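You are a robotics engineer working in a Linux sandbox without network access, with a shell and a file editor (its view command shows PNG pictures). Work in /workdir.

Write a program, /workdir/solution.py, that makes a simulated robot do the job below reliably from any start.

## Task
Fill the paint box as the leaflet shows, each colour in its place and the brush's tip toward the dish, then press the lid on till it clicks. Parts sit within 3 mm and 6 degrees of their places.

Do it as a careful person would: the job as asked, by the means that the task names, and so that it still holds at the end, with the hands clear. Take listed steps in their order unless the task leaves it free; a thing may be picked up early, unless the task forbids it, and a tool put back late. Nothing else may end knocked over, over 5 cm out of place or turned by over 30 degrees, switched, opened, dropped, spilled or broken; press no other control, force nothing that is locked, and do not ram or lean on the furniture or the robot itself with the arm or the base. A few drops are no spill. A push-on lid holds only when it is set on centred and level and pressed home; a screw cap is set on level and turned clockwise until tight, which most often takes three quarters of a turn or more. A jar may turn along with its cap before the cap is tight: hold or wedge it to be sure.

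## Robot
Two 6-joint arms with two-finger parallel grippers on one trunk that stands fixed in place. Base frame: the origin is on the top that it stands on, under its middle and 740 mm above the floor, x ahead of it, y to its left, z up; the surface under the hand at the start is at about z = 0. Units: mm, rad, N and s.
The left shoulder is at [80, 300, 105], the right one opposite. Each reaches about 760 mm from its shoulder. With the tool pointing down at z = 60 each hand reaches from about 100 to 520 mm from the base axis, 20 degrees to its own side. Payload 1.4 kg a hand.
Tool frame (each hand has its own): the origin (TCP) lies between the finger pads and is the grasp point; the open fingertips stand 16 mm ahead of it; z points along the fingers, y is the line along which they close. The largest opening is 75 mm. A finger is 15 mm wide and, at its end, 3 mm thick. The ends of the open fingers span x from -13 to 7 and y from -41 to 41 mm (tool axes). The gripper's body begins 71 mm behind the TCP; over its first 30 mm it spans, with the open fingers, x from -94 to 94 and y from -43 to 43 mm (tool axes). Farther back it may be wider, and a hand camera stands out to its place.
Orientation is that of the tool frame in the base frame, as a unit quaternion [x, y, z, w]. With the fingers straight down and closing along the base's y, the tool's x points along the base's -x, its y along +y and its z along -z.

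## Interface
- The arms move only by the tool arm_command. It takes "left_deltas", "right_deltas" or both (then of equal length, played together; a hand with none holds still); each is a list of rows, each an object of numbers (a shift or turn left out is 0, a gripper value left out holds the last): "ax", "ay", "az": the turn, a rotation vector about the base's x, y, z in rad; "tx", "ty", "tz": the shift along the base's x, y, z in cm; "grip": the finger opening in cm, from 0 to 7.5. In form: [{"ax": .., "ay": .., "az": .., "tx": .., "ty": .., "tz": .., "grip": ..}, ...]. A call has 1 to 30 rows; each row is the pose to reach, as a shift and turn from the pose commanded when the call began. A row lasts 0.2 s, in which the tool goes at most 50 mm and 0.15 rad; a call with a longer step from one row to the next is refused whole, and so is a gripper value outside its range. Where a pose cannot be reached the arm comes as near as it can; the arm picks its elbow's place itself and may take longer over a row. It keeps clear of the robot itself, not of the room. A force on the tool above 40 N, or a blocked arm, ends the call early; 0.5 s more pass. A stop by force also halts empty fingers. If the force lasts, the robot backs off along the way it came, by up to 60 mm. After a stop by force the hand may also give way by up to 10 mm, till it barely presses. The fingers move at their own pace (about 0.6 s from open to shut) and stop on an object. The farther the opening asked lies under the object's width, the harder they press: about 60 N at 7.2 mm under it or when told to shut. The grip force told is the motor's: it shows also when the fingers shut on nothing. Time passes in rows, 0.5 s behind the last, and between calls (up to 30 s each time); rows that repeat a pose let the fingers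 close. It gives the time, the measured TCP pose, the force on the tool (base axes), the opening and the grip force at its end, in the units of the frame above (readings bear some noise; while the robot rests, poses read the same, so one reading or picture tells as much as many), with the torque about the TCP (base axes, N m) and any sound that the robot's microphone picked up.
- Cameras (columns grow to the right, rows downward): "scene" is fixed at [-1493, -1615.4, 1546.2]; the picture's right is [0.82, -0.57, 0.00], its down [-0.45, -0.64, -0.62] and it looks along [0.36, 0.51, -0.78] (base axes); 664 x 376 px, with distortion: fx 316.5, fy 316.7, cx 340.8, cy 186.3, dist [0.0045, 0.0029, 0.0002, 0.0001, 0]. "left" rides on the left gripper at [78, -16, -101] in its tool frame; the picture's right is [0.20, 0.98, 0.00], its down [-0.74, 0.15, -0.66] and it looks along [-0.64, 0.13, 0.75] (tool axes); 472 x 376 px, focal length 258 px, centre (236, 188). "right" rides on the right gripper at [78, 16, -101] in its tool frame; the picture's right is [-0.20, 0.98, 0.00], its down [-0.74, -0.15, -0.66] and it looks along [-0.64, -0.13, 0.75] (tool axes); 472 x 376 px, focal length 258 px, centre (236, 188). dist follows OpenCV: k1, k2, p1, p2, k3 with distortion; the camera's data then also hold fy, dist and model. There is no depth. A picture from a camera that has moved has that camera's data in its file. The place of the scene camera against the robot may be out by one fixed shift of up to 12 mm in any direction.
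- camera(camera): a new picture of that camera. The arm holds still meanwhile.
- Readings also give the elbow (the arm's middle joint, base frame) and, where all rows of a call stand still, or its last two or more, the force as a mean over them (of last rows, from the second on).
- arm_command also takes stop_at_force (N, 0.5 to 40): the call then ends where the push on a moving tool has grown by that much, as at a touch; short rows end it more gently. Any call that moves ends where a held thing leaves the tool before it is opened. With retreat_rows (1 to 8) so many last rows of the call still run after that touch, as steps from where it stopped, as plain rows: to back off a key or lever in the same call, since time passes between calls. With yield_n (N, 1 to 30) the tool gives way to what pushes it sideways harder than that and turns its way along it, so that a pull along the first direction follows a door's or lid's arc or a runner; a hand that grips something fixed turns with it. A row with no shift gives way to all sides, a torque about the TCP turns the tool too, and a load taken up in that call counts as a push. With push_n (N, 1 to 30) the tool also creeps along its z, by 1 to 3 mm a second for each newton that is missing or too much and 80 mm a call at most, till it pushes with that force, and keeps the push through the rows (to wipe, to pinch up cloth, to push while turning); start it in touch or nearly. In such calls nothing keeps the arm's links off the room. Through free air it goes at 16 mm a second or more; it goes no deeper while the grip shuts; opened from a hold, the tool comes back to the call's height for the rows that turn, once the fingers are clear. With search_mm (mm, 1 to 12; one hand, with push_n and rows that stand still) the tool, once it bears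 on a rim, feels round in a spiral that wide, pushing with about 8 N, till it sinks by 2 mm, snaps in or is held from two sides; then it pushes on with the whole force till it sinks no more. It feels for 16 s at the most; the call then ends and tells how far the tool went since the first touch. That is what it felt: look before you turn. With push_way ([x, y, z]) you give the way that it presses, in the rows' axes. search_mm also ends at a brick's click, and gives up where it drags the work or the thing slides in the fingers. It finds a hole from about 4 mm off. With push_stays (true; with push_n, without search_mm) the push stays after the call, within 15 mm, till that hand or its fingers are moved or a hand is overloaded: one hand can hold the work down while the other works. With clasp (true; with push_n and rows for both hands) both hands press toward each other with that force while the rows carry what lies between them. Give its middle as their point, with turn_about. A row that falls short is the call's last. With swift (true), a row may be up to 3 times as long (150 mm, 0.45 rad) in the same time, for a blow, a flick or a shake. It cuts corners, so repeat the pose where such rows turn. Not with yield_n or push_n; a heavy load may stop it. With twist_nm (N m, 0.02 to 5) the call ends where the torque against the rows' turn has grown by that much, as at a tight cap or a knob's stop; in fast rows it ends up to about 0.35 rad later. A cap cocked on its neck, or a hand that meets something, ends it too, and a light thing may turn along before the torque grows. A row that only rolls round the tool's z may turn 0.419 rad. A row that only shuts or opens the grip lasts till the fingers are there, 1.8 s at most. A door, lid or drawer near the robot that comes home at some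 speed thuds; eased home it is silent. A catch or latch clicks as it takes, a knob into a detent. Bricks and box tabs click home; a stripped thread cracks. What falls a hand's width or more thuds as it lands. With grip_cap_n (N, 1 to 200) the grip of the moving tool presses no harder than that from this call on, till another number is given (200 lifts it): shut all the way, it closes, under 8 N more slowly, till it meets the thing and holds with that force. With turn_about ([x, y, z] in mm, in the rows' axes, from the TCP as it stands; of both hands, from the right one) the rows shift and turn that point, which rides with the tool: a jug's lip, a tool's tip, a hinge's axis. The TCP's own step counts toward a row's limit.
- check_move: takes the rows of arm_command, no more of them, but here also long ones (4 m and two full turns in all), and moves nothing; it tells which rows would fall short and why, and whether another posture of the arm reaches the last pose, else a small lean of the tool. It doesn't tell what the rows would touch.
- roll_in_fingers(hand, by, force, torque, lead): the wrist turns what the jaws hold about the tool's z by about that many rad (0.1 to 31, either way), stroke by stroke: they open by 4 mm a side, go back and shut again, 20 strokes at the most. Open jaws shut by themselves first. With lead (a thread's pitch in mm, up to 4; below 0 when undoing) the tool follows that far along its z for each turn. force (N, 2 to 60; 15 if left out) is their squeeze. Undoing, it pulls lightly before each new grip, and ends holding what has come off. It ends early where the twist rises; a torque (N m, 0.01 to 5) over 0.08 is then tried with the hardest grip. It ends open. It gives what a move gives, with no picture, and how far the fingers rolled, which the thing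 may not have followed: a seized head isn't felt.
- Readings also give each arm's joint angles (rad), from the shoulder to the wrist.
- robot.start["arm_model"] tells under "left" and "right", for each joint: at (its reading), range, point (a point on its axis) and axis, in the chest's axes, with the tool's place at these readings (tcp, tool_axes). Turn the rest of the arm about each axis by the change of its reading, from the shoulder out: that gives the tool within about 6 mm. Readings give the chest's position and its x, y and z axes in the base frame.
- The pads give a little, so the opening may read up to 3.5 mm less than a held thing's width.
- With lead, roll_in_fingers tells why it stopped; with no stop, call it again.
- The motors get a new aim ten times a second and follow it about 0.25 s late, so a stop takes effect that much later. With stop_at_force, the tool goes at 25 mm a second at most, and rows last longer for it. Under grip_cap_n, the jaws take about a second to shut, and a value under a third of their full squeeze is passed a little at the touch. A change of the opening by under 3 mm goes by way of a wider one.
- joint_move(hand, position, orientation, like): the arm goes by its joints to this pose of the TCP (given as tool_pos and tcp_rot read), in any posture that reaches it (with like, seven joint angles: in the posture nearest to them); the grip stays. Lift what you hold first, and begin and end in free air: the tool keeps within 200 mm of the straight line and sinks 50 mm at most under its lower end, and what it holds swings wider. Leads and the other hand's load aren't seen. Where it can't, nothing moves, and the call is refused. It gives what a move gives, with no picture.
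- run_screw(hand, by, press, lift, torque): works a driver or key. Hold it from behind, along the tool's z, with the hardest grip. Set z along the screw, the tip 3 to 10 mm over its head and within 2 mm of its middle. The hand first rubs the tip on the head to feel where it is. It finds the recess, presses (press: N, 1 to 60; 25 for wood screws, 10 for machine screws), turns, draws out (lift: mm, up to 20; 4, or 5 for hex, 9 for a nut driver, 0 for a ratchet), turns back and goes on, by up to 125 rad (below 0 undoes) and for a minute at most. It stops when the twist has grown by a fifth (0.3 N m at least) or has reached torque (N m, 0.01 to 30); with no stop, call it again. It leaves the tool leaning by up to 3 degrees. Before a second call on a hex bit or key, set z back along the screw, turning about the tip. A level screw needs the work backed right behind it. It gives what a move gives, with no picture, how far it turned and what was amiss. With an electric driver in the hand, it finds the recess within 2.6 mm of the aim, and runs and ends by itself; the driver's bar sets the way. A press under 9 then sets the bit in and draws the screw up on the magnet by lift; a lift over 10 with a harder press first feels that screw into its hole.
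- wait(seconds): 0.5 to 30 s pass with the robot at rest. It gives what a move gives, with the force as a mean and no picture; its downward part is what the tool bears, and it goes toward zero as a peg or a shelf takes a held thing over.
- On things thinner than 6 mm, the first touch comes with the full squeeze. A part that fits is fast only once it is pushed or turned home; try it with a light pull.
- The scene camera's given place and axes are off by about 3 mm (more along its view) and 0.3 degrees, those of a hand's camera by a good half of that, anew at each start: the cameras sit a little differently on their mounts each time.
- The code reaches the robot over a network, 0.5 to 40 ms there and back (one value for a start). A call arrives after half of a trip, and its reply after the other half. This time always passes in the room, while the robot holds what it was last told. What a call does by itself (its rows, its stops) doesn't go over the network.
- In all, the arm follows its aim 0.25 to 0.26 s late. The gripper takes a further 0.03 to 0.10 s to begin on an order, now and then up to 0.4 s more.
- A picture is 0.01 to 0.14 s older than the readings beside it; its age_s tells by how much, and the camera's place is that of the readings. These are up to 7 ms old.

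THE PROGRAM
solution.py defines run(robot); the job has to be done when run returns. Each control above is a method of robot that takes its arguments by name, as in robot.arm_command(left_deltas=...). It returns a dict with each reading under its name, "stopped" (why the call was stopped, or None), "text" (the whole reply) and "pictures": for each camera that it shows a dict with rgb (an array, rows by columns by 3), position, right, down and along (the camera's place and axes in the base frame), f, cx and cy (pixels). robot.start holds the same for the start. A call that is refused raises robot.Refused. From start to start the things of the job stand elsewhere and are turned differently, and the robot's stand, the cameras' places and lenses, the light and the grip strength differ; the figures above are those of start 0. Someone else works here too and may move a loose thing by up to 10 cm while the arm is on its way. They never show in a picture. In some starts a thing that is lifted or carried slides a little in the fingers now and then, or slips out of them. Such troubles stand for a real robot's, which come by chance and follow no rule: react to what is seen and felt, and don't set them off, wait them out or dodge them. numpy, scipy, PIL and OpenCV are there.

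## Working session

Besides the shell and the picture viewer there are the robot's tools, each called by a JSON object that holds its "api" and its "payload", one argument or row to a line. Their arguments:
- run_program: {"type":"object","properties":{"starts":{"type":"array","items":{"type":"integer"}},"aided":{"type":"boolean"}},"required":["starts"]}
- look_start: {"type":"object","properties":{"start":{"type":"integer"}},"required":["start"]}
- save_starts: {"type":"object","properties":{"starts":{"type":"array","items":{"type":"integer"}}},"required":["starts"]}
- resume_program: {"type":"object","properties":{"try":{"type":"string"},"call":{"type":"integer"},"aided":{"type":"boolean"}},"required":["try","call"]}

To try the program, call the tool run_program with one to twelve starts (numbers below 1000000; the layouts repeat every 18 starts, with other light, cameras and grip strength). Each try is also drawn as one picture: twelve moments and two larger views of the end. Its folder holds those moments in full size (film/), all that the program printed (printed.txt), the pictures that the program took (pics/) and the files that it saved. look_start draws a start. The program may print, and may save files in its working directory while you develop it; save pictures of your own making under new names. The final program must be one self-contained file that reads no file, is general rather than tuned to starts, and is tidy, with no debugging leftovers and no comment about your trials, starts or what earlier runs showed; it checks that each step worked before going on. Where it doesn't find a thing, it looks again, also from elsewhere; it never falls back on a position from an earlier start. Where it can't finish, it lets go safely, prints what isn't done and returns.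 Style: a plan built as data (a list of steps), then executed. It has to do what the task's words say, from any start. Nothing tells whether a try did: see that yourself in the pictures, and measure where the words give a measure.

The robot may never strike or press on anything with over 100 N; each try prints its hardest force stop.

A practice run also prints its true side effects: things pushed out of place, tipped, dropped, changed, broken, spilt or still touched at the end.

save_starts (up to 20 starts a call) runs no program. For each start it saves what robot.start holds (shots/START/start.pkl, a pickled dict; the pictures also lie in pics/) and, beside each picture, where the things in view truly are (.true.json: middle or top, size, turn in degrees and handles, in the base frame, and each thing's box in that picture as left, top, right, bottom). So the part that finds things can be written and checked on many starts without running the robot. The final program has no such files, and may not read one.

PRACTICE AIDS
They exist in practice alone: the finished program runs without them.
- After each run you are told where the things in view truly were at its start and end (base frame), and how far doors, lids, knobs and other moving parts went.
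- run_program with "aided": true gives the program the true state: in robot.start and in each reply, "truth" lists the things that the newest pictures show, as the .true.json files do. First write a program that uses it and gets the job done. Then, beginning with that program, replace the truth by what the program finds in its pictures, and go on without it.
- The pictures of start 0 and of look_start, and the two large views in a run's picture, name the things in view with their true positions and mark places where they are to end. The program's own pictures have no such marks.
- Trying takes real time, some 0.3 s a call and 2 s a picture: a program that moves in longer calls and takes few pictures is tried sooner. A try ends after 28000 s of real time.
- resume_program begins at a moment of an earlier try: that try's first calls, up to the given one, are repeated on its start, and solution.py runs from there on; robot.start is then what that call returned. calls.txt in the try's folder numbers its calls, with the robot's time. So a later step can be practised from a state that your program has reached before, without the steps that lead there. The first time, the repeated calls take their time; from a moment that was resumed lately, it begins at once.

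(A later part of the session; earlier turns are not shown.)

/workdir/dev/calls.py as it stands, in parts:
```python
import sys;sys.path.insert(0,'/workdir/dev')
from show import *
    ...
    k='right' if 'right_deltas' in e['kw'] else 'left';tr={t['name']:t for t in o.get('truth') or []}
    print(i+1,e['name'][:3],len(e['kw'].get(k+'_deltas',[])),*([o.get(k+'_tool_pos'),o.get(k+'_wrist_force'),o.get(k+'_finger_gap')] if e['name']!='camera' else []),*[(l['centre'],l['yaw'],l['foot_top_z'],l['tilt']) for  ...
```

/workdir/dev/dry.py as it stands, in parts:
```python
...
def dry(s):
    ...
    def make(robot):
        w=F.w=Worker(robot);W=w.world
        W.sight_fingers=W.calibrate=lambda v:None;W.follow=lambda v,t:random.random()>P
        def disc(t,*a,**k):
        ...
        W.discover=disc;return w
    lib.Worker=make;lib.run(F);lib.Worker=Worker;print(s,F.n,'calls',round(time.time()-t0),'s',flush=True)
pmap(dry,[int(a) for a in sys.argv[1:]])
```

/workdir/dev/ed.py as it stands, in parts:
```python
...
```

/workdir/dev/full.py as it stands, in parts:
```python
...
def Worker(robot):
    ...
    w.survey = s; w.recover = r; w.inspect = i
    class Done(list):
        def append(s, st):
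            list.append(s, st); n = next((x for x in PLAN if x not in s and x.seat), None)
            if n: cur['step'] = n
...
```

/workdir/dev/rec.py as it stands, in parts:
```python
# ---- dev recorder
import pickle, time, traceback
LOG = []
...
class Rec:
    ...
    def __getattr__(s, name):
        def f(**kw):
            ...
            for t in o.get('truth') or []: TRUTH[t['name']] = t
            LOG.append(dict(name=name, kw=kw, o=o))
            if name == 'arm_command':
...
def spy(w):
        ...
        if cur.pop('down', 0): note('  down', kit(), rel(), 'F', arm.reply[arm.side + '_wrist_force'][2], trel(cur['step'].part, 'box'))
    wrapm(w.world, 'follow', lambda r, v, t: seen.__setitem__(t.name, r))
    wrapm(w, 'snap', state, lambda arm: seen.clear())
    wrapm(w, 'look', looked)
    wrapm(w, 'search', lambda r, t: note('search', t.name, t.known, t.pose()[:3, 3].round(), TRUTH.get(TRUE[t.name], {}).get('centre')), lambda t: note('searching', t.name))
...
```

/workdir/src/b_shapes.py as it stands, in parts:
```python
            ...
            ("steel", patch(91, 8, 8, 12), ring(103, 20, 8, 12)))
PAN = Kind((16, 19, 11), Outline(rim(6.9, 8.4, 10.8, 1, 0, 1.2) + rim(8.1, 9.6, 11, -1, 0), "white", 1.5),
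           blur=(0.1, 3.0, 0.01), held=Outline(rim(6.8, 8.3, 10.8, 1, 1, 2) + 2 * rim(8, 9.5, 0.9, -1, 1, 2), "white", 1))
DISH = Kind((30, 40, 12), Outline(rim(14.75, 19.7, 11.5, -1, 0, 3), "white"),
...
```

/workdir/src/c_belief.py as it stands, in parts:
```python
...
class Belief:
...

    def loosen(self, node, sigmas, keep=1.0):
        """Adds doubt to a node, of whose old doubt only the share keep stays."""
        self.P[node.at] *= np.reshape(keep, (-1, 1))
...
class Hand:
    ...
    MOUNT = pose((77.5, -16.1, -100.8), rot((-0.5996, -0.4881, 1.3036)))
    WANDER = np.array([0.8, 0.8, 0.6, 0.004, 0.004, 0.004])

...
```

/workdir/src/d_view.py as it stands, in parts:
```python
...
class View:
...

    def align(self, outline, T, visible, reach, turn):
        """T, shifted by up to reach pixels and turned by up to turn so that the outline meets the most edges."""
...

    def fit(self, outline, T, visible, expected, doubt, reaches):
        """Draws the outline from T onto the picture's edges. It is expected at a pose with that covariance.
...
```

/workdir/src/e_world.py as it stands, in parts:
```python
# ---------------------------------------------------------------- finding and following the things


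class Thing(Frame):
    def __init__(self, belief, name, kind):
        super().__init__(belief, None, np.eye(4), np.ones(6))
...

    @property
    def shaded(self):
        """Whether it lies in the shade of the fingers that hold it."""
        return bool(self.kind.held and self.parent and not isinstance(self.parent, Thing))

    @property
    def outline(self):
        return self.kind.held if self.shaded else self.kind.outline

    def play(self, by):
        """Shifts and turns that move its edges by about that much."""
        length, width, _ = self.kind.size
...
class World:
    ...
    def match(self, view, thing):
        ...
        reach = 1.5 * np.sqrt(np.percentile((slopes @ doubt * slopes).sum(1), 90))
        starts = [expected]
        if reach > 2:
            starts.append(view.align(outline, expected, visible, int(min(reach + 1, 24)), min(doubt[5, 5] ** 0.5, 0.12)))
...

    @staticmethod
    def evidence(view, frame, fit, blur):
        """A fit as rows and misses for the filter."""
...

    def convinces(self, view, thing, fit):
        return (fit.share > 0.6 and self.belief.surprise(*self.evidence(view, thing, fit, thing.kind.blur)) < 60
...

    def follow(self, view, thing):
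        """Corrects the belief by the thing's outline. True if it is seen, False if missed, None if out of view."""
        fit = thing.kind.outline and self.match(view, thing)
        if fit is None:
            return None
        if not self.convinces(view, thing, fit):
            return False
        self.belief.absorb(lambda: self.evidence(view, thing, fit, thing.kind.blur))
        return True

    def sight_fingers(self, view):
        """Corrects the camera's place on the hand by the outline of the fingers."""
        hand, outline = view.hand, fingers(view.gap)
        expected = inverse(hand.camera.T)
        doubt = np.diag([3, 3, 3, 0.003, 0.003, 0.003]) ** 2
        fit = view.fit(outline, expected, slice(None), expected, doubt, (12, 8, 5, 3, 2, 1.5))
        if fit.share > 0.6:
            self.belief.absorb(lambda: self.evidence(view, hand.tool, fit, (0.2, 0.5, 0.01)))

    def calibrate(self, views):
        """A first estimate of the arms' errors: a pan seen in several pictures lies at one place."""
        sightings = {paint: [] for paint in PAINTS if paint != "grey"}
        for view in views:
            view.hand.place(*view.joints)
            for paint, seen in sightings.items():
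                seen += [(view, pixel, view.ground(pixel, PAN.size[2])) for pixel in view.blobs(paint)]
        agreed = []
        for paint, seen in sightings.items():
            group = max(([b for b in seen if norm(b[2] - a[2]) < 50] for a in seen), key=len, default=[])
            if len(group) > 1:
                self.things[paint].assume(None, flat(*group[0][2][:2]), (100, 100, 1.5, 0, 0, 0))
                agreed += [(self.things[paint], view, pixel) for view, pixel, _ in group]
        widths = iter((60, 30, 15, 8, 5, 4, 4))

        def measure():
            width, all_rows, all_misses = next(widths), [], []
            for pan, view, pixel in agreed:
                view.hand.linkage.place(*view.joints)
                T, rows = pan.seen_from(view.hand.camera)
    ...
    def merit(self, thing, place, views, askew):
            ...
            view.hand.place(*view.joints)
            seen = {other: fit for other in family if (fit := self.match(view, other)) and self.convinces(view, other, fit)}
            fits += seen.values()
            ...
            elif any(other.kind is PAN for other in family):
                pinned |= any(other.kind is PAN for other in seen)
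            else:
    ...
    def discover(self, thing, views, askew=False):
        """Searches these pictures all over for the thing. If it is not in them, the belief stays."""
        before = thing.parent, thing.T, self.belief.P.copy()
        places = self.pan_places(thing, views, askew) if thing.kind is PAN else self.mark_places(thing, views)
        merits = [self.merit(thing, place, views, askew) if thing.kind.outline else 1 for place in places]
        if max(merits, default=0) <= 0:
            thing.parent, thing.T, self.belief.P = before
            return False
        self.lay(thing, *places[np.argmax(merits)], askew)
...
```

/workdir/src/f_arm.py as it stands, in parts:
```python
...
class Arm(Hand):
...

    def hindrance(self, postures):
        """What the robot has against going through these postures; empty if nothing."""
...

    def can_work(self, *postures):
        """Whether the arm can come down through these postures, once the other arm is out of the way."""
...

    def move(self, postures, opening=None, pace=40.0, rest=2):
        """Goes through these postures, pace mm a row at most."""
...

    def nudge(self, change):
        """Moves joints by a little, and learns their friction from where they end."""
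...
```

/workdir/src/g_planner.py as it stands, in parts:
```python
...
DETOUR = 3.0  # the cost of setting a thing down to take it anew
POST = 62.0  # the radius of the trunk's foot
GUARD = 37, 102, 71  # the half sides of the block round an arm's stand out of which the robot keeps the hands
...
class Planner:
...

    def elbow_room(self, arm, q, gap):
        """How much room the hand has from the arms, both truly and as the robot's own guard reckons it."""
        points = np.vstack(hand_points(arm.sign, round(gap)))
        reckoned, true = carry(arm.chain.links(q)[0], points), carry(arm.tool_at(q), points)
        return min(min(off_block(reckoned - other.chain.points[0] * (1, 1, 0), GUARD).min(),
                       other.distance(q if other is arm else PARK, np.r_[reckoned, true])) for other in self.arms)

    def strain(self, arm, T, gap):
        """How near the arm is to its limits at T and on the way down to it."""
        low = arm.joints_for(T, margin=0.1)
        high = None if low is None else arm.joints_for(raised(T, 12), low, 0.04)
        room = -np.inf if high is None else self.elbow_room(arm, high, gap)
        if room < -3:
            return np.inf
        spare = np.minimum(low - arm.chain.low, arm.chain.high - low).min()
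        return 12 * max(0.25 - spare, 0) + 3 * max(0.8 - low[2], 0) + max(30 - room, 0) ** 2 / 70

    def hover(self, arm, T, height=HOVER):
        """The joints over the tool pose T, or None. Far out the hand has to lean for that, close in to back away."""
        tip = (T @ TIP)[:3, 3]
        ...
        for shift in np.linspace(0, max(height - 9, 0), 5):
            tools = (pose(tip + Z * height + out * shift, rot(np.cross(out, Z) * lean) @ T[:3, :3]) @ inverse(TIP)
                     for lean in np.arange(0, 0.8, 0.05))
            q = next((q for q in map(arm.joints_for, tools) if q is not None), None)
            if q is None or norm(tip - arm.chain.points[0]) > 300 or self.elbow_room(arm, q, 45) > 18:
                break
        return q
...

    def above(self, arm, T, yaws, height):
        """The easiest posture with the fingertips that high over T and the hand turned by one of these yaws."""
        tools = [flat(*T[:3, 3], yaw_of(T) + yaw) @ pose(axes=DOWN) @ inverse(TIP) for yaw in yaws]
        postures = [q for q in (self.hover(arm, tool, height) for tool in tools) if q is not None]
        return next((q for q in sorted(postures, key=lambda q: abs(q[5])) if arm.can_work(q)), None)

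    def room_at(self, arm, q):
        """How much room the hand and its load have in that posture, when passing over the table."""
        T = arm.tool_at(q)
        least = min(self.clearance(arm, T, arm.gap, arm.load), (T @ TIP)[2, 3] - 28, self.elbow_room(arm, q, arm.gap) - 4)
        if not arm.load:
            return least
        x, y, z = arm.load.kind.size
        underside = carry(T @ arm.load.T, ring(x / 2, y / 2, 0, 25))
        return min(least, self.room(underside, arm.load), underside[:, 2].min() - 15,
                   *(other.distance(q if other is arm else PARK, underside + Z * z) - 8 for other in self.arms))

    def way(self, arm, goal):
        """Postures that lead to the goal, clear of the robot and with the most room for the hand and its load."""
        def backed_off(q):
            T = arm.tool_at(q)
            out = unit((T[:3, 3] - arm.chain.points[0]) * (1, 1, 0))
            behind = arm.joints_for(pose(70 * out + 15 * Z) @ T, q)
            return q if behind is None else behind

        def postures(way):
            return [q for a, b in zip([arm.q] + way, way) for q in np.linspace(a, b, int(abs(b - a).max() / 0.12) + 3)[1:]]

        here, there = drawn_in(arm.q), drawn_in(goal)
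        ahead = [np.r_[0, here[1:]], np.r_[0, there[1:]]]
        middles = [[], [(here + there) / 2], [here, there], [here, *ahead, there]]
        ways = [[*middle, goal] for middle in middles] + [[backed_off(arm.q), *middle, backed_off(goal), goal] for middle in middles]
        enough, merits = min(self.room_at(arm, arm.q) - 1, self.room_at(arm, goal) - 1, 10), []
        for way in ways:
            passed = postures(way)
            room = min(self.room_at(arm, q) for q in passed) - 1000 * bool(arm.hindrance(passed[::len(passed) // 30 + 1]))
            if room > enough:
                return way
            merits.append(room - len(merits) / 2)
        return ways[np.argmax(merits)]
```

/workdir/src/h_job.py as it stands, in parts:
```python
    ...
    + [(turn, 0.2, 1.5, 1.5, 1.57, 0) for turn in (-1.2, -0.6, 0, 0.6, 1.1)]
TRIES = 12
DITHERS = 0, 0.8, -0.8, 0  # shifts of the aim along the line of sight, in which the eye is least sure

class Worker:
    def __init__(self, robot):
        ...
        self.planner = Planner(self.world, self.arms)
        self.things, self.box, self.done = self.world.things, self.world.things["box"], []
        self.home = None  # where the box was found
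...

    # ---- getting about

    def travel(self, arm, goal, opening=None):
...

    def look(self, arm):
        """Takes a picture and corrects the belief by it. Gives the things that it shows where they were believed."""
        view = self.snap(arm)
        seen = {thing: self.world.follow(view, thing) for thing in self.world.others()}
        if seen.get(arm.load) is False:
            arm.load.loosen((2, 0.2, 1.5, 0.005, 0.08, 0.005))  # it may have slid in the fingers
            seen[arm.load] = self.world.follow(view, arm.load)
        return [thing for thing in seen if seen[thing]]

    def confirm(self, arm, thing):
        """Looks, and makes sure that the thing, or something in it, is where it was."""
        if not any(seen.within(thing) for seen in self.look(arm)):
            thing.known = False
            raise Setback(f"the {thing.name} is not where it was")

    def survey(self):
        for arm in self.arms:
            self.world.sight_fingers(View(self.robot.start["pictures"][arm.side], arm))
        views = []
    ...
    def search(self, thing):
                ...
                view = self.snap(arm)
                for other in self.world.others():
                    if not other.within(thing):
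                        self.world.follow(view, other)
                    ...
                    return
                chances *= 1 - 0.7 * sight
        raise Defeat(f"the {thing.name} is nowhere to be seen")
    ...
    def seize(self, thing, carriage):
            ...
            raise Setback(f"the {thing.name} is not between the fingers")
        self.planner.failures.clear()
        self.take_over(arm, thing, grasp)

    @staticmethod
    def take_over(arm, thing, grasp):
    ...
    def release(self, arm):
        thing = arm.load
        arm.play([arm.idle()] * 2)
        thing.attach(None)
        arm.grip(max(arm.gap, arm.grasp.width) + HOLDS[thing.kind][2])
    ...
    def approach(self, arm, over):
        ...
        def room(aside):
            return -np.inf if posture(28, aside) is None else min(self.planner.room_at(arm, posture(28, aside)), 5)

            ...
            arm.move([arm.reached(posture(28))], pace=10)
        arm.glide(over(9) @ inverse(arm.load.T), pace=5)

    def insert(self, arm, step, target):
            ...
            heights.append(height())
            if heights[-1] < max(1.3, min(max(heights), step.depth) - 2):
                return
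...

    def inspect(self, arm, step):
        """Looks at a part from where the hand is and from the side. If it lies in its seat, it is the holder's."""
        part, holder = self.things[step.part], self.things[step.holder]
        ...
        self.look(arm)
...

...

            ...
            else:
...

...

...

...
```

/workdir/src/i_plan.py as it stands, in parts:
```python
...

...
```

```bash
cd /workdir && cat > /tmp/e.py <<'E'
import sys;sys.path.insert(0,'/workdir/dev')
from ed import *
# belief
sub('c_belief.py','''    def loosen(self, node, sigmas, keep=1.0):
        """Adds''','''    def state(self):
        return self.P.copy(), [dict(vars(node)) for node in self.nodes]

    def restore(self, state):
        self.P = state[0].copy()
        for node, values in zip(self.nodes, state[1]):
            vars(node).update(values)

    def loosen(self, node, sigmas, keep=1.0):
        """Adds''')
sub('c_belief.py','WANDER = np.array([0.8, 0.8, 0.6,','WANDER = np.array([0.8, 0.8, 0.8,')
sub('b_shapes.py','''Outline(rim(6.9, 8.4, 10.8, 1, 0, 1.2) + rim(8.1, 9.6, 11, -1, 0), "white", 1.5),
           blur=(0.1, 3.0, 0.01)''','''Outline(rim(6.93, 8.44, 10.8, 1, 0, 1.2) + rim(8.14, 9.65, 11, -1, 0), "white", 1.5),
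           blur=(0.1, 1.3, 0.01)''')
# view
cut('d_view.py','    def align(','    def fit(','''    def alignments(self, outline, T, visible, reach, turn):
        """The three poses within reach pixels and that turn of T at which the outline meets the most edges."""
        down, right = np.gradient(cv2.GaussianBlur(np.log(self.channels[outline.channel] + 25), (0, 0), 0.9))
        scale = ~self.gripper / (np.hypot(right, down) + 0.04)
        right, down = np.pad(right * scale, reach), np.pad(down * scale, reach)
        shifts = np.arange(-reach, reach + 1)
        middle = pose(outline.points[visible].mean(0))
        chosen = np.flatnonzero(visible)[::visible.sum() // 150 + 1]
        angles = np.linspace(-turn, turn, 2 * int(turn / 0.02) + 1) * (turn > 0.02)
        turned, merits = [T @ middle @ flat(0, 0, 0, angle) @ inverse(middle) for angle in angles], []
        for U in turned:
            _, pixels, ways = self.trace(outline, U, chosen)
            inside = self.shows(pixels)
            (column, row), ways = pixels[inside].round().astype(int).T + reach, ways[inside]
            at = row[:, None, None] + shifts[:, None], column[:, None, None] + shifts
            merits.append(np.tensordot(ways[:, 0], right[at], 1) + np.tensordot(ways[:, 1], down[at], 1))
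        merits, seen = np.array(merits), (T @ middle)[:3, 3]
        for _ in range(3):
            i, row, column = np.unravel_index(merits.argmax(), merits.shape)
            yield swung(seen, seen + np.r_[shifts[[column, row]], 0] * seen[2] / self.focal) @ turned[i]
            merits[:, np.hypot(shifts[:, None] - shifts[row], shifts - shifts[column]) < 3.5] = -np.inf

''')
# world
cut('e_world.py','        starts = [expected]\n','    @staticmethod\n    def evidence','''        starts = view.alignments(outline, expected, visible, int(min(reach + 1, 24)), min(doubt[5, 5] ** 0.5, 0.12))
        fits = []
        for T in itertools.chain([expected], starts if reach > 2 else []):
            shown = self.visible(view, thing, T)
            if shown.sum() >= max(24, 0.6 * visible.sum()):
                fits.append(view.fit(outline, T, shown, expected, doubt, (3, 2, 1.5, 1.5)))
                if fits[-1].share > 0.92:
                    break
        return max(fits, key=lambda fit: fit.share)

''')
cut('e_world.py','    def follow(','    def sight_fingers','''    def follow(self, view, thing):
        """Corrects the belief by the thing's outline, and gives the fit. Its share is 0 if the thing is missed."""
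        fit = thing.kind.outline and self.match(view, thing)
        if fit and not self.convinces(view, thing, fit):
            return replace(fit, share=0.0)
        if fit:
            self.belief.absorb(lambda: self.evidence(view, thing, fit, thing.kind.blur))
        return fit

    def track(self, view, thing):
        """Follows a thing with all that is in it, and gives those of them that are seen.

        If they fit poorly, it may have been pushed. Each of the plainest is then tried as the first to be found anew.
        """
        def attempt(first):
            fits = {other: fit for other in sorted(family, key=lambda other: other is not first) if (fit := self.follow(view, other))}
            return sum(max(fit.share - 0.55, 0) * fit.extent for fit in fits.values()), fits, self.belief.state()

        family, before = [other for other in self.others() if other.within(thing)], self.belief.state()
        worth, fits, state = attempt(thing)
        to_beat = 1.4 * worth + 0.025
        for first in [*sorted(fits, key=lambda other: -fits[other].extent)[:3], thing][:len(fits)]:
            if worth > 0.22 * sum(fit.extent for fit in fits.values()):
                break
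            self.belief.restore(before)
            thing.loosen(SLIDE if thing.parent else (3, 3, 0, 0, 0, 0.02 + 3 / thing.kind.size[0]))
            if (outcome := attempt(first))[0] > to_beat:
                worth, fits, state = outcome
                to_beat = worth
        self.belief.restore(state)
        return [other for other, fit in fits.items() if fit.share]

    def take_in(self, view):
        """Corrects the belief by a picture, and gives the things that it shows about where they were believed."""
        outermost = [thing for thing in self.others() if not isinstance(thing.parent, Thing)]
        return [seen for thing in outermost for seen in self.track(view, thing)]

''')
sub('e_world.py','''following the things

''','''following the things

SLIDE = 2, 0.2, 1.5, 0.005, 0.08, 0.005  # how a thing may shift and turn between the fingers

''')
sub('e_world.py','''        before = thing.parent, thing.T, self.belief.P.copy()
''','''        before = self.belief.state()
''')
sub('e_world.py','''            thing.parent, thing.T, self.belief.P = before
''','''            self.belief.restore(before)
''')
sub('e_world.py','''                pinned |= any(other.kind is PAN for other in seen)''','''                pinned |= any(other.kind in (PAN, LID) for other in seen)''')
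app('e_world.py','''
    def rediscover(self, thing, view):
        thing.known = False
        return any(self.discover(thing, [view], askew) for askew in (False, True))
''')
# arm
cut('f_arm.py','    def hindrance(','    def can_work','''    def hindrance(self, commands):
        """What the robot has against these joint commands, of which those at the ends are checked most closely."""
        checked = np.unique(np.round((1 - np.cos(np.linspace(0, np.pi, 30))) / 2 * (len(commands) - 1))).astype(int)
        rows = self.rows(np.clip(commands, self.chain.low + 0.002, self.chain.high - 0.002)[checked])
        try:
            return self.robot.check_move(**{self.side + "_deltas": rows})["text"].partition("fall short")[2]
        except self.robot.Refused as refusal:
            return str(refusal)

''')
cut('f_arm.py','    def move(','    def nudge','''    def commands(self, postures, pace=30.0):
        """The commands that take the arm through these postures, pace mm a row at most."""
        commands, q = [], self.q
        for goal in postures:
            way = np.clip((goal - q) / 0.003, -1, 1)
            path = [self.chain.reach(between)[0] for between in np.linspace(q, goal, 5)]
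            steps = np.array([offset(a, b) for a, b in zip(path, path[1:])])
            count = int(4 * max(norm(steps[:, :3]).max() / pace, norm(steps[:, 3:]).max() / 0.12)) + 1
            commands += [between + self.lead(between, way) for between in np.linspace(q, goal, count + 1)]
            q = goal
        return commands

    def move(self, postures, opening=None, pace=30.0, rest=2):
        commands = self.commands(postures, pace)
        if not self.play(commands + commands[-1:] * rest, opening):
            raise Setback(f"the {self.side} arm was stopped on its way")

''')
# planner
sub('g_planner.py','''POST = 62.0  # the radius of the trunk's foot''','''POST, MAST = 62.0, 32.0  # the radii of the trunk's foot and of what stands on it''')
cut('g_planner.py','    def elbow_room(','    def strain','''    def elbow_room(self, arm, q, gap):
        """How much room the hand has from the robot, both truly and as the robot's own guard reckons it."""
        points = np.vstack(hand_points(arm.sign, round(gap)))
        reckoned, true = carry(arm.chain.links(q)[0], points), carry(arm.tool_at(q), points)
        stands = (off_block(reckoned - other.chain.points[0] * (1, 1, 0), GUARD).min() for other in self.arms)
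        return min(*stands, self.off_robot(arm, q, np.r_[reckoned, true]))

    def off_robot(self, arm, q, points):
        """The least distance of these points from the trunk and the arms, with this arm in that posture."""
        return min(norm(points[:, :2]).min() - MAST, *(other.distance(q if other is arm else PARK, points) for other in self.arms))

    def load_room(self, arm, q):
        """How much room the hand's load has from the robot."""
        if not arm.load:
            return np.inf
        x, y, z = arm.load.kind.size
        return self.off_robot(arm, q, carry(arm.tool_at(q) @ arm.load.T, ring(x / 2, y / 2, z, 20))) - 20

''')
sub('g_planner.py','''            if q is None or norm(tip - arm.chain.points[0]) > 300 or self.elbow_room(arm, q, 45) > 18:
''','''            if q is None or norm(tip - arm.chain.points[0]) > 300 or min(self.elbow_room(arm, q, 45) - 18, self.load_room(arm, q)) > 0:
''')
sub('g_planner.py','''            tools = (pose(tip + Z * height + out * shift, rot''','''            tools = (pose(tip + Z * height + unit(out + X / 2) * shift, rot''')
cut('g_planner.py','    def above(','    def way(','''    def above(self, arm, T, yaws, height):
        """Postures with the fingertips that high over T and the hand turned by these yaws, the easiest first."""
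        tools = [flat(*T[:3, 3], yaw_of(T) + yaw) @ pose(axes=DOWN) @ inverse(TIP) for yaw in yaws]
        postures = [q for q in (self.hover(arm, tool, height) for tool in tools) if q is not None]
        return filter(arm.can_work, sorted(postures, key=lambda q: abs(q[5]) - min(self.elbow_room(arm, q, arm.gap), 25) / 10))

    def room_at(self, arm, q):
        """How much room the hand and its load have in that posture, when passing over the table."""
        T = arm.tool_at(q)
        least = min(self.clearance(arm, T, arm.gap, arm.load), (T @ TIP)[2, 3] - 28, self.elbow_room(arm, q, arm.gap) - 4)
        if not arm.load:
            return least
        underside = carry(T @ arm.load.T, ring(*np.divide(arm.load.kind.size[:2], 2), 0, 25))
        return min(least, self.room(underside, arm.load), underside[:, 2].min() - 15, self.load_room(arm, q))

''')
cut('g_planner.py','    def way(',None,'''    def way(self, arm, goal):
        """Postures that lead to the goal, clear of the robot and with the most room for the hand and its load."""
        def backed_off(q):
            T = arm.tool_at(q)
            out = unit((T[:3, 3] - arm.chain.points[0]) * (1, 1, 0))
            behind = arm.joints_for(pose(80 * unit(out + 2 * X) + 15 * Z) @ T, q)
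            return q if behind is None else behind

        def postures(way):
            return [q for a, b in zip([arm.q] + way, way) for q in np.linspace(a, b, int(abs(b - a).max() / 0.12) + 3)[1:]]

        here, there = drawn_in(arm.q), drawn_in(goal)
        ahead = [np.r_[0, here[1:]], np.r_[0, there[1:]]]
        middles = [[], [(here + there) / 2], [here, there], [here, *ahead, there]]
        ways = [[*middle, goal] for middle in middles] + [[backed_off(arm.q), *middle, backed_off(goal), goal] for middle in middles]
        enough, merits = min(self.room_at(arm, arm.q) - 1, self.room_at(arm, goal) - 1, 10), []
        for way in ways:
            room = min(self.room_at(arm, q) for q in postures(way)) - 1000 * bool(arm.hindrance(arm.commands(way)))
            if room > enough:
                return way
            merits.append(room - len(merits) / 2)
        return ways[np.argmax(merits)]
''')
# job
sub('h_job.py','''self.world.things["box"], []''','''self.world.things["box"], set()''')
sub('h_job.py','''    # ---- getting about
''','''    @property
    def laden(self):
        """The arm that holds something, if any."""
        return next((arm for arm in self.arms if arm.load), None)

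    @property
    def clicked(self):
        return any(arm.clicked for arm in self.arms)

    # ---- getting about
''')
cut('h_job.py','    def look(','    def survey','''    def look(self, arm):
        return self.world.take_in(self.snap(arm))

    def confirm(self, arm, thing):
        """Looks, and makes sure that the thing, or something in it, is about where it was."""
        view = self.snap(arm)
        if not any(seen.within(thing) for seen in self.world.take_in(view)):
            self.spot(thing, view)
            raise Setback(f"the {thing.name} is not where it was")

    def spot(self, thing, view):
        """Searches a picture for a thing that has been moved."""
        before = thing.pose()
        if self.world.rediscover(thing, view) and thing is self.box:
            self.home = thing.pose() @ inverse(before) @ self.home if before[:2, 3].any() else thing.pose()
        return thing.known

''')
cut('h_job.py','''                for other in self.world.others():
                    if not other.within(thing):''','''                chances *=''','''                self.world.take_in(view)
                if self.spot(thing, view):
                    return
''')
sub('h_job.py','''        self.planner.failures.clear()
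''','''        self.planner.failures.clear()
        for other in self.arms:
            other.clicked = False
''')
sub('h_job.py','''        thing = arm.load
        arm.play([arm.idle()] * 2)
''','''        """Opens the fingers, eased off first so that they drag nothing along."""
        thing = arm.load
        arm.lower(-0.7)
''')
sub('h_job.py','''posture(28, aside)), 5)''','''posture(28, aside)), 10)''')
sub('h_job.py','''        arm.glide(over(9) @ inverse(arm.load.T), pace=5)
''','''        arm.glide(over(14) @ inverse(arm.load.T), pace=5)
        arm.trim(arm.load.T, over(13), across=0.7, turn=0.02)
''')
sub('h_job.py','''            if heights[-1] < max(1.3, min(max(heights), step.depth) - 2):''','''            if self.clicked or heights[-1] < max(1.3, min(max(heights), step.depth) - 2):''')
cut('h_job.py','    def inspect(','    def bring','''    def inspect(self, arm, step):
        """Looks at a part from where the hand is and from the sides. If it lies in its seat, it is the holder's."""
        part, holder = self.things[step.part], self.things[step.holder]
        part.assume(holder, flat(*step.seat), part.play(1.5))
        seen = part in self.look(arm)
        for side in self.planner.above(arm, part.pose(), CROSSWISE, 60):
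            self.travel(arm, side)
            seen = part in self.look(arm)
            if seen and self.lift_of(step) < PROUD:
                break
        if not (self.clicked or seen and self.lift_of(step) < PROUD):
            downhill = part.T[:3, 2] * part.kind.size + step.seat - part.T[:3, 3]
            self.allowances[step] = self.allowances[step] / 2 + 0.6 * unit(downhill * (1, 1, 0))
            part.attach(None)
            part.known = seen
            raise Setback(f"the {part.name} does not lie flat in its place")
        part.assume(holder, flat(*part.T[:2, 3], step.seat[2], yaw_of(part.T)), part.play(0.3))

    def over_box(self, T, yaws, height):
        """Takes a hand, shut, to that height over a pose on the box."""
        for arm in sorted(self.arms, key=lambda arm: abs(norm(T[:2, 3] - arm.chain.points[0, :2]) - 260)):
            for posture in self.planner.above(arm, T, yaws, height):
                self.travel(arm, posture, 0)
                self.confirm(arm, self.box)
                return arm
        raise Setback("no arm reaches over the box")

    def uncover(self):
        """Takes the lid away from the box, if it is there."""
        lid = self.things["lid"]
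        if lid.known and lid.pose()[2, 3] > 5 and not self.laden:
            if carriage := self.planner.cheapest(self.planner.pickups(lid, 30.0)):
                self.seize(lid, carriage)
                self.rise(carriage.arm)
        if self.laden:
            self.set_aside(self.laden, [])

''')
sub('h_job.py','''            if arm := next((arm for arm in self.arms if arm.load), None):''','''            if arm := self.laden:''')
sub('h_job.py','''        if not part.parent and self.lift_of(step) < 1.5:''','''        if not self.laden and self.lift_of(step) < 1.5:''')
cut('h_job.py','''        arm = self.over_box(self.things[step.part].pose(), (np.pi''','    def press_home','''        self.uncover()
        arm = self.over_box(self.things[step.part].pose(), CROSSWISE, 80)
        seen = self.look(arm)
        for earlier in [earlier for earlier in PLAN if earlier in self.done]:
            if not any(thing.within(self.things[earlier.part]) for thing in seen):
                self.done.remove(earlier)
                self.inspect(arm, earlier)
                self.done.add(earlier)

''')
sub('h_job.py','''        if not arm.clicked:
''','''        if not self.clicked:
''')
sub('h_job.py','''        arm.press(33)''','''        arm.press(12 if self.clicked else 33)''')
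sub('h_job.py','''                self.done.append(step)''','''                self.done.add(step)''')
sub('h_job.py','''                    raise Defeat(setback) from setback
''','''                    raise Defeat(setback) from setback
                if setbacks[step] % 3 == 0 and not self.clicked:
                    self.done -= set(plan[plan.index(step) - step.back:plan.index(step)])
''')
sub('h_job.py','''TRIES = 12
''','''CROSSWISE = np.pi / 2, -np.pi / 2
PROUD = 2.2  # a part with a corner this far over its seat is not in
TRIES = 12
''')
sub('i_plan.py','''    depth: float = None  # how far it sinks into the holder
''','''    depth: float = None  # how far it sinks into the holder
    back: int = 0  # how many steps before it are done anew when it keeps failing
''')
sub('i_plan.py','''(0, 0, 7.0), 4.0),
    Step(Worker.press_home, "lid"),''','''(0, 0, 7.0), 4.0, back=1),
    Step(Worker.press_home, "lid", back=2),''')
E
python3 /tmp/e.py && python3 - <<'E'
import re
f='/workdir/dev/rec.py';s=open(f).read()
s=s.replace("wrapm(w.world, 'follow', lambda r, v, t: seen.__setitem__(t.name, r))","wrapm(w.world, 'follow', lambda r, v, t: seen.__setitem__(t.name, r and False))")
s=s.replace("wrapm(w, 'look', looked)","wrapm(w.world, 'take_in', lambda r, v: (seen.update({t.name: True for t in r or []}), looked(r, v.hand)))")
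s=s.replace("LOG.append(dict(name=name, kw=kw, o=o))","""fr = sys._getframe(1); who = []
            while fr and fr.f_code.co_name != 'carry_out':
                if len(fr.f_code.co_name) > 2 and fr.f_code.co_name not in ('play', 'put_in', 'bring'): who.append(fr.f_code.co_name)
                fr = fr.f_back
            LOG.append(dict(name=name, kw=kw, o=o, who='<'.join(who[:3])))""").replace("import pickle,","import sys, pickle,")
open(f,'w').write(s)
f='/workdir/dev/full.py';s=open(f).read()
s=s.replace("class Done(list)","class Done(set)").replace("def append(s, st)","def add(s, st)").replace("list.append(s, st)","set.add(s, st)")
open(f,'w').write(s)
f='/workdir/dev/dry.py';s=open(f).read()
s=s.replace("W.follow=lambda v,t:random.random()>P","W.take_in=lambda v:[t for t in W.others() if random.random()>P]")
open(f,'w').write(s)
f='/workdir/dev/calls.py';s=open(f).read()
s=s.replace("e['name'][:3],","e.get('who',e['name'][:3]).split('<')[0],")
open(f,'w').write(s)
E
python3 dev/build.py && time python3 dev/dry.py 0 2 && P=.02 python3 dev/dry.py 7 13
```

```text
1879 lines
The paint box is filled and its lid has clicked shut.
2 270 calls 23 s
The paint box is filled and its lid has clicked shut.
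0 275 calls 27 s
The paint box is filled and its lid has clicked shut.
13 259 calls 22 s
The paint box is filled and its lid has clicked shut.
7 287 calls 30 s
real	0m27.872s
user	0m50.335s
sys	0m0.552s
```

```bash
cd /workdir && cat > dev/ttrack.py <<'E'
# push the believed box at random in logged frames, and see whether track finds back
import sys;sys.path.insert(0,'/workdir/dev')
from show import *
def one(r):
    d=load(r);rng=np.random.default_rng(0);E=[];t0=time.time();bad=[]
    for i,e in enumerate(d['log']):
        if 'state' not in e or not e['state']['seen'].get('box') or rng.random()>.3: continue
        i,s,W,v=restore(d,i);b=W.things['box']
        if norm(b.seen_from(v.hand.camera)[0][:3,3])>260: continue
        for t in W.others(b):
            if not t.parent and b.distance(t.T[:3,3])<0 and t.T[2,3]>4: t.assume(b,inverse(b.T)@t.T,t.play(.3))
        T=b.T;st=W.belief.state();W.track(v,b);e0=norm(offset(T,b.T)[:2]);W.belief.restore(st)
        a=rng.uniform(0,7);m=rng.uniform(2,7);b.T=nudged(T,[m*np.cos(a),m*np.sin(a),0,0,0,rng.normal()*.015]);seen=W.track(v,b)
        p=carry(inverse(T),v.hand.tool.pose()[:3,3]);p[:2]=np.clip(p[:2],(-110,-20),(110,20))
        err=norm((carry(inverse(s['cam'])@T,p)-carry(b.seen_from(v.hand.camera)[0],p)));E.append((e0,err,bool(seen)))
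        if err>1.5 and seen: bad.append((i+1,round(m,1),round(err,1)))
    E=np.array(E);print(r,len(E),'moved unasked',(E[:,0]>1).sum(),'ok',(E[:,1]<1.5).sum(),'lost',(E[:,2]==0).sum(),'wrong',np.array(bad).tolist(),round((time.time()-t0)/len(E),2),'s')
pmap(one,sys.argv[1:])
E
python3 dev/ttrack.py 020_start0 020_start1 020_start7 020_start14
```

```text
020_start1 41 moved unasked 1 ok 34 lost 0 wrong [[389.0, 2.3, 1.9], [415.0, 4.9, 3.5], [639.0, 4.6, 1.8], [793.0, 3.9, 1.9], [821.0, 5.9, 1.6], [856.0, 4.1, 3.6], [898.0, 2.0, 4.7]] 0.31 s
020_start14 41 moved unasked 1 ok 35 lost 0 wrong [[480.0, 4.9, 2.7], [533.0, 6.5, 2.9], [552.0, 2.4, 4.0], [598.0, 6.4, 4.6], [663.0, 5.4, 1.5], [667.0, 6.6, 5.1]] 0.2 s
```

```bash
cd /workdir && python3 - <<'E'
f='/workdir/dev/ttrack.py';s=open(f).read()
s=s.replace("seen=W.track(v,b)\n","L=[];fo=W.follow;W.follow=lambda v,t:(lambda f:(f and L.append(f'{t.name[:3]}{f.share:.2f}/{f.extent:.2f}'.replace('0.','.')),f)[1])(fo(v,t));seen=W.track(v,b)\n")
s=s.replace("if err>1.5 and seen: bad.append((i+1,round(m,1),round(err,1)))","if err>2 and seen: bad.append(i+1);print(i+1,s['load'],round(m,1),offset(T,b.T)[:2],*L[:14],flush=True)").replace("'s')","'s',flush=True)")
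open(f,'w').write(s)
E
python3 dev/ttrack.py 020_start7 020_start14
```

```text
168 None 4.6 [ 0.18 -4.56] box.61/.38 rai.80/.49 yel1.00/1.00
231 None 6.0 [-2.34  0.47] box.72/.46 rai.00/.52 yel1.00/.99 ora1.00/1.00
349 purple 6.9 [5.59 0.21] box1.00/.16 rai.00/.19 yel.91/.44 ora.87/.54 red.91/.56
355 purple 6.4 [5.   0.71] box.78/.21 rai.00/.19 yel.88/.48 ora.94/.58 red.84/.58
361 purple 6.6 [ 3.7  -2.27] box.00/.14 rai.00/.22 yel.95/.49 ora1.00/.60 red1.00/.56
395 blue 4.6 [ 0.45 -4.48] box.69/.15 rai.76/.24 yel.79/.50 ora.97/.56 red.94/.60 pin.00/.49 pur.96/.31
477 teal 6.1 [-4.26  0.12] box.00/.25 rai.00/.20 ora.94/.37 red1.00/.33 pin.00/.36 pur1.00/.43 blu1.00/.30
480 blue 4.9 [-0.78  3.  ] box.00/.19 rai.84/.13 red.81/1.00 pin.86/1.00 pur1.00/1.00
533 None 6.5 [-1.72  2.07] box1.00/.19 rai.72/.15 red1.00/.43 pin1.00/.86 pur1.00/.86 blu1.00/1.00
552 teal 2.4 [-3.38  0.16] box.75/.23 rai.00/.18 yel.94/.39 ora1.00/.48 red1.00/.51 pin1.00/.57 pur1.00/.63 blu.00/.39
623 brown 6.4 [ 5.65 -0.32] box.00/.27 rai.66/.12 red.90/.30 pin.97/.37 pur.86/.43 blu.82/.57 tea.85/.57
640 None 6.1 [3.7  0.54] box.00/.43 rai.74/.08 yel.95/.44 ora1.00/.63 red.95/.64 pin.98/.68 pur.00/.71 blu1.00/.70 tea1.00/.76 gre1.00/.88 bro1.00/1.00
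598 green 6.4 [ 3.83 -0.7 ] box.00/.33 rai.00/.17 ora.97/.35 red.95/.44 pin1.00/.49 pur.97/.54 blu1.00/.57 tea1.00/.33
667 brown 6.6 [-4.58  2.03] box.00/.38 rai.00/.07 pin.00/.32 pur.95/.38 blu.97/.64 tea1.00/.40 gre.00/.46
860 None 2.4 [0.36 6.44] box.00/.08 bru.00/.83 ora.00/.45 red.65/.71 pin.71/1.00 pur.63/1.00 blu.71/1.00 tea.79/.35 pin1.00/1.00 box.98/.11 bru.94/.64 yel.00/.32 ora1.00/.65 red1.00/1.00
909 None 3.6 [4.15 6.1 ] box.00/.18 bru.00/.74 pur.00/.48 blu.00/.82 tea.00/.65 gre.00/1.00 bro.00/1.00 bla.69/.58 gre1.00/.82 box.92/.29 bru.00/.47 pin1.00/.61 pur1.00/.87 blu1.00/1.00
020_start7 35 moved unasked 2 ok 21 lost 1 wrong [168, 231, 349, 355, 361, 395, 477, 623, 640, 860, 909] 0.19 s
020_start14 41 moved unasked 1 ok 35 lost 0 wrong [480, 533, 552, 598, 667] 0.2 s
```

```bash
cd /workdir && cat > /tmp/e.py <<'E'
import sys;sys.path.insert(0,'/workdir/dev')
from ed import *
cut('e_world.py','    def convinces(','    def take_in','''    def credit(self, view, thing, fit):
        """How plainly the fit shows the thing where it was expected: 1 at best, 0 if it is not to be believed."""
        surprise = self.belief.surprise(*self.evidence(view, thing, fit, thing.kind.blur))
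        wrong_paint = thing.kind is PAN and not thing.shaded and self.paint_of(view, fit.T) != thing.name
        return 0.0 if fit.share < 0.6 or wrong_paint else (2 * fit.share - 1) * max(1 - surprise / 60, 0)

    def follow(self, view, thing):
        """Corrects the belief by the thing's outline, and gives the fit's credit, or None if the thing is out of view."""
        fit = thing.kind.outline and self.match(view, thing)
        credit = fit and self.credit(view, thing, fit)
        if credit:
            self.belief.absorb(lambda: self.evidence(view, thing, fit, thing.kind.blur))
        return credit

    def track(self, view, thing):
        """Follows a thing with all that is in it, and gives those of them that are seen.

        If one fits poorly, the thing may have been pushed. Some of them are then tried as the first to be found anew.
        """
        def attempt(first):
            credits = {other: self.follow(view, other) for other in sorted(family, key=lambda other: other is not first)}
            return {other: credit for other, credit in credits.items() if credit is not None}

        family, before = [other for other in self.others() if other.within(thing)], self.belief.state()
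        credits, state = attempt(thing), self.belief.state()
        to_beat = sum(credits.values()) + 0.3 + 0.02 * len(credits)
        for first in dict.fromkeys([*sorted(credits, key=credits.get, reverse=True)[:2], thing]):
            if min(credits.values(), default=1) > 0.4:
                break
            self.belief.restore(before)
            thing.loosen(SLIDE if thing.parent else (3, 3, 0, 0, 0, 0.02 + 3 / thing.kind.size[0]))
            if sum((anew := attempt(first)).values()) > to_beat:
                credits, state, to_beat = anew, self.belief.state(), sum(anew.values())
        self.belief.restore(state)
        return [other for other in credits if credits[other]]

''')
sub('e_world.py','and self.convinces(view, other, fit)}','and self.credit(view, other, fit)}')
E
python3 /tmp/e.py; sed -i "s|(f and L.append(f'{t.name\[:3\]}{f.share:.2f}/{f.extent:.2f}'|(f is not None and L.append(f'{t.name[:3]}{f:.2f}'|" dev/ttrack.py; sed -i "s/seen.__setitem__(t.name, r and False)/seen.__setitem__(t.name, None if r is None else False)/" dev/rec.py; python3 dev/ttrack.py 020_start7 020_start14 020_start0 020_start1
```

```text
250 red 6.6 [-1.29 -5.05] box.16 rai.00 yel.27 yel.54 box.00 rai.18 box.48 rai.00 yel.00 ora.00
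715 black 5.7 [ 1.06 -0.11] box.00 tea.00 gre.00 bro.26 bro.56 box.00 blu.59 tea.65 gre.66 box.00 tea.94 gre.99 bro.00
860 None 2.4 [0.36 6.44] box.00 bru.00 ora.00 red.28 pin.38 pur.24 blu.25 tea.50 tea.88 box.71 bru.65 yel.00 ora.95 red.99
909 None 3.6 [3.89 6.1 ] box.00 bru.00 pur.00 blu.00 tea.00 gre.00 bro.00 bla.26 bla.82 box.07 bru.00 pin.48 pur.82 blu.89
020_start7 35 moved unasked 2 ok 30 lost 1 wrong [250, 860, 909] 0.3 s
118 None 4.7 [-0.15 -4.89] box.12 rai.31 rai.89 box.27 box.74 rai.41
124 None 5.4 [ 0.05 -4.57] box.00 rai.00 box.00 rai.73 rai.73 box.00
020_start14 41 moved unasked 1 ok 39 lost 0 wrong [715] 0.3 s
524 None 6.4 [-0.75  8.38] box.14 box.22
856 None 4.1 [-3.4   1.94] box.00 rai.19 ora.00 red.00 pin.00 pur.00 blu.00 rai.00 box.00 ora.00 red.00 pin.00 pur.00 blu.00
898 None 2.0 [-1.47 -0.35] box.00 rai.46 ora.00 red.00 rai.29 box.00 ora.00 red.00 box.00 rai.29 ora.00 red.00
020_start1 41 moved unasked 1 ok 38 lost 0 wrong [856, 898] 0.33 s
020_start0 60 moved unasked 0 ok 55 lost 1 wrong [118, 124, 524] 0.28 s
```

```bash
cd /workdir && python3 dev/tsurvey.py 2 7 13 16 && python3 dev/build.py dev/rec.py dev/full.py
```

```text
2 16 13s med 1.0  scale 0.997 BAD leaflet 9 0.04 [1]
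7 16 13s med 1.2  scale 0.999
13 16 14s med 1.1  scale 0.999 BAD leaflet 9 0.03 [1]
16 16 15s med 0.8  scale 0.998 weak one tray [1.25 1.2 ]
1979 lines
```

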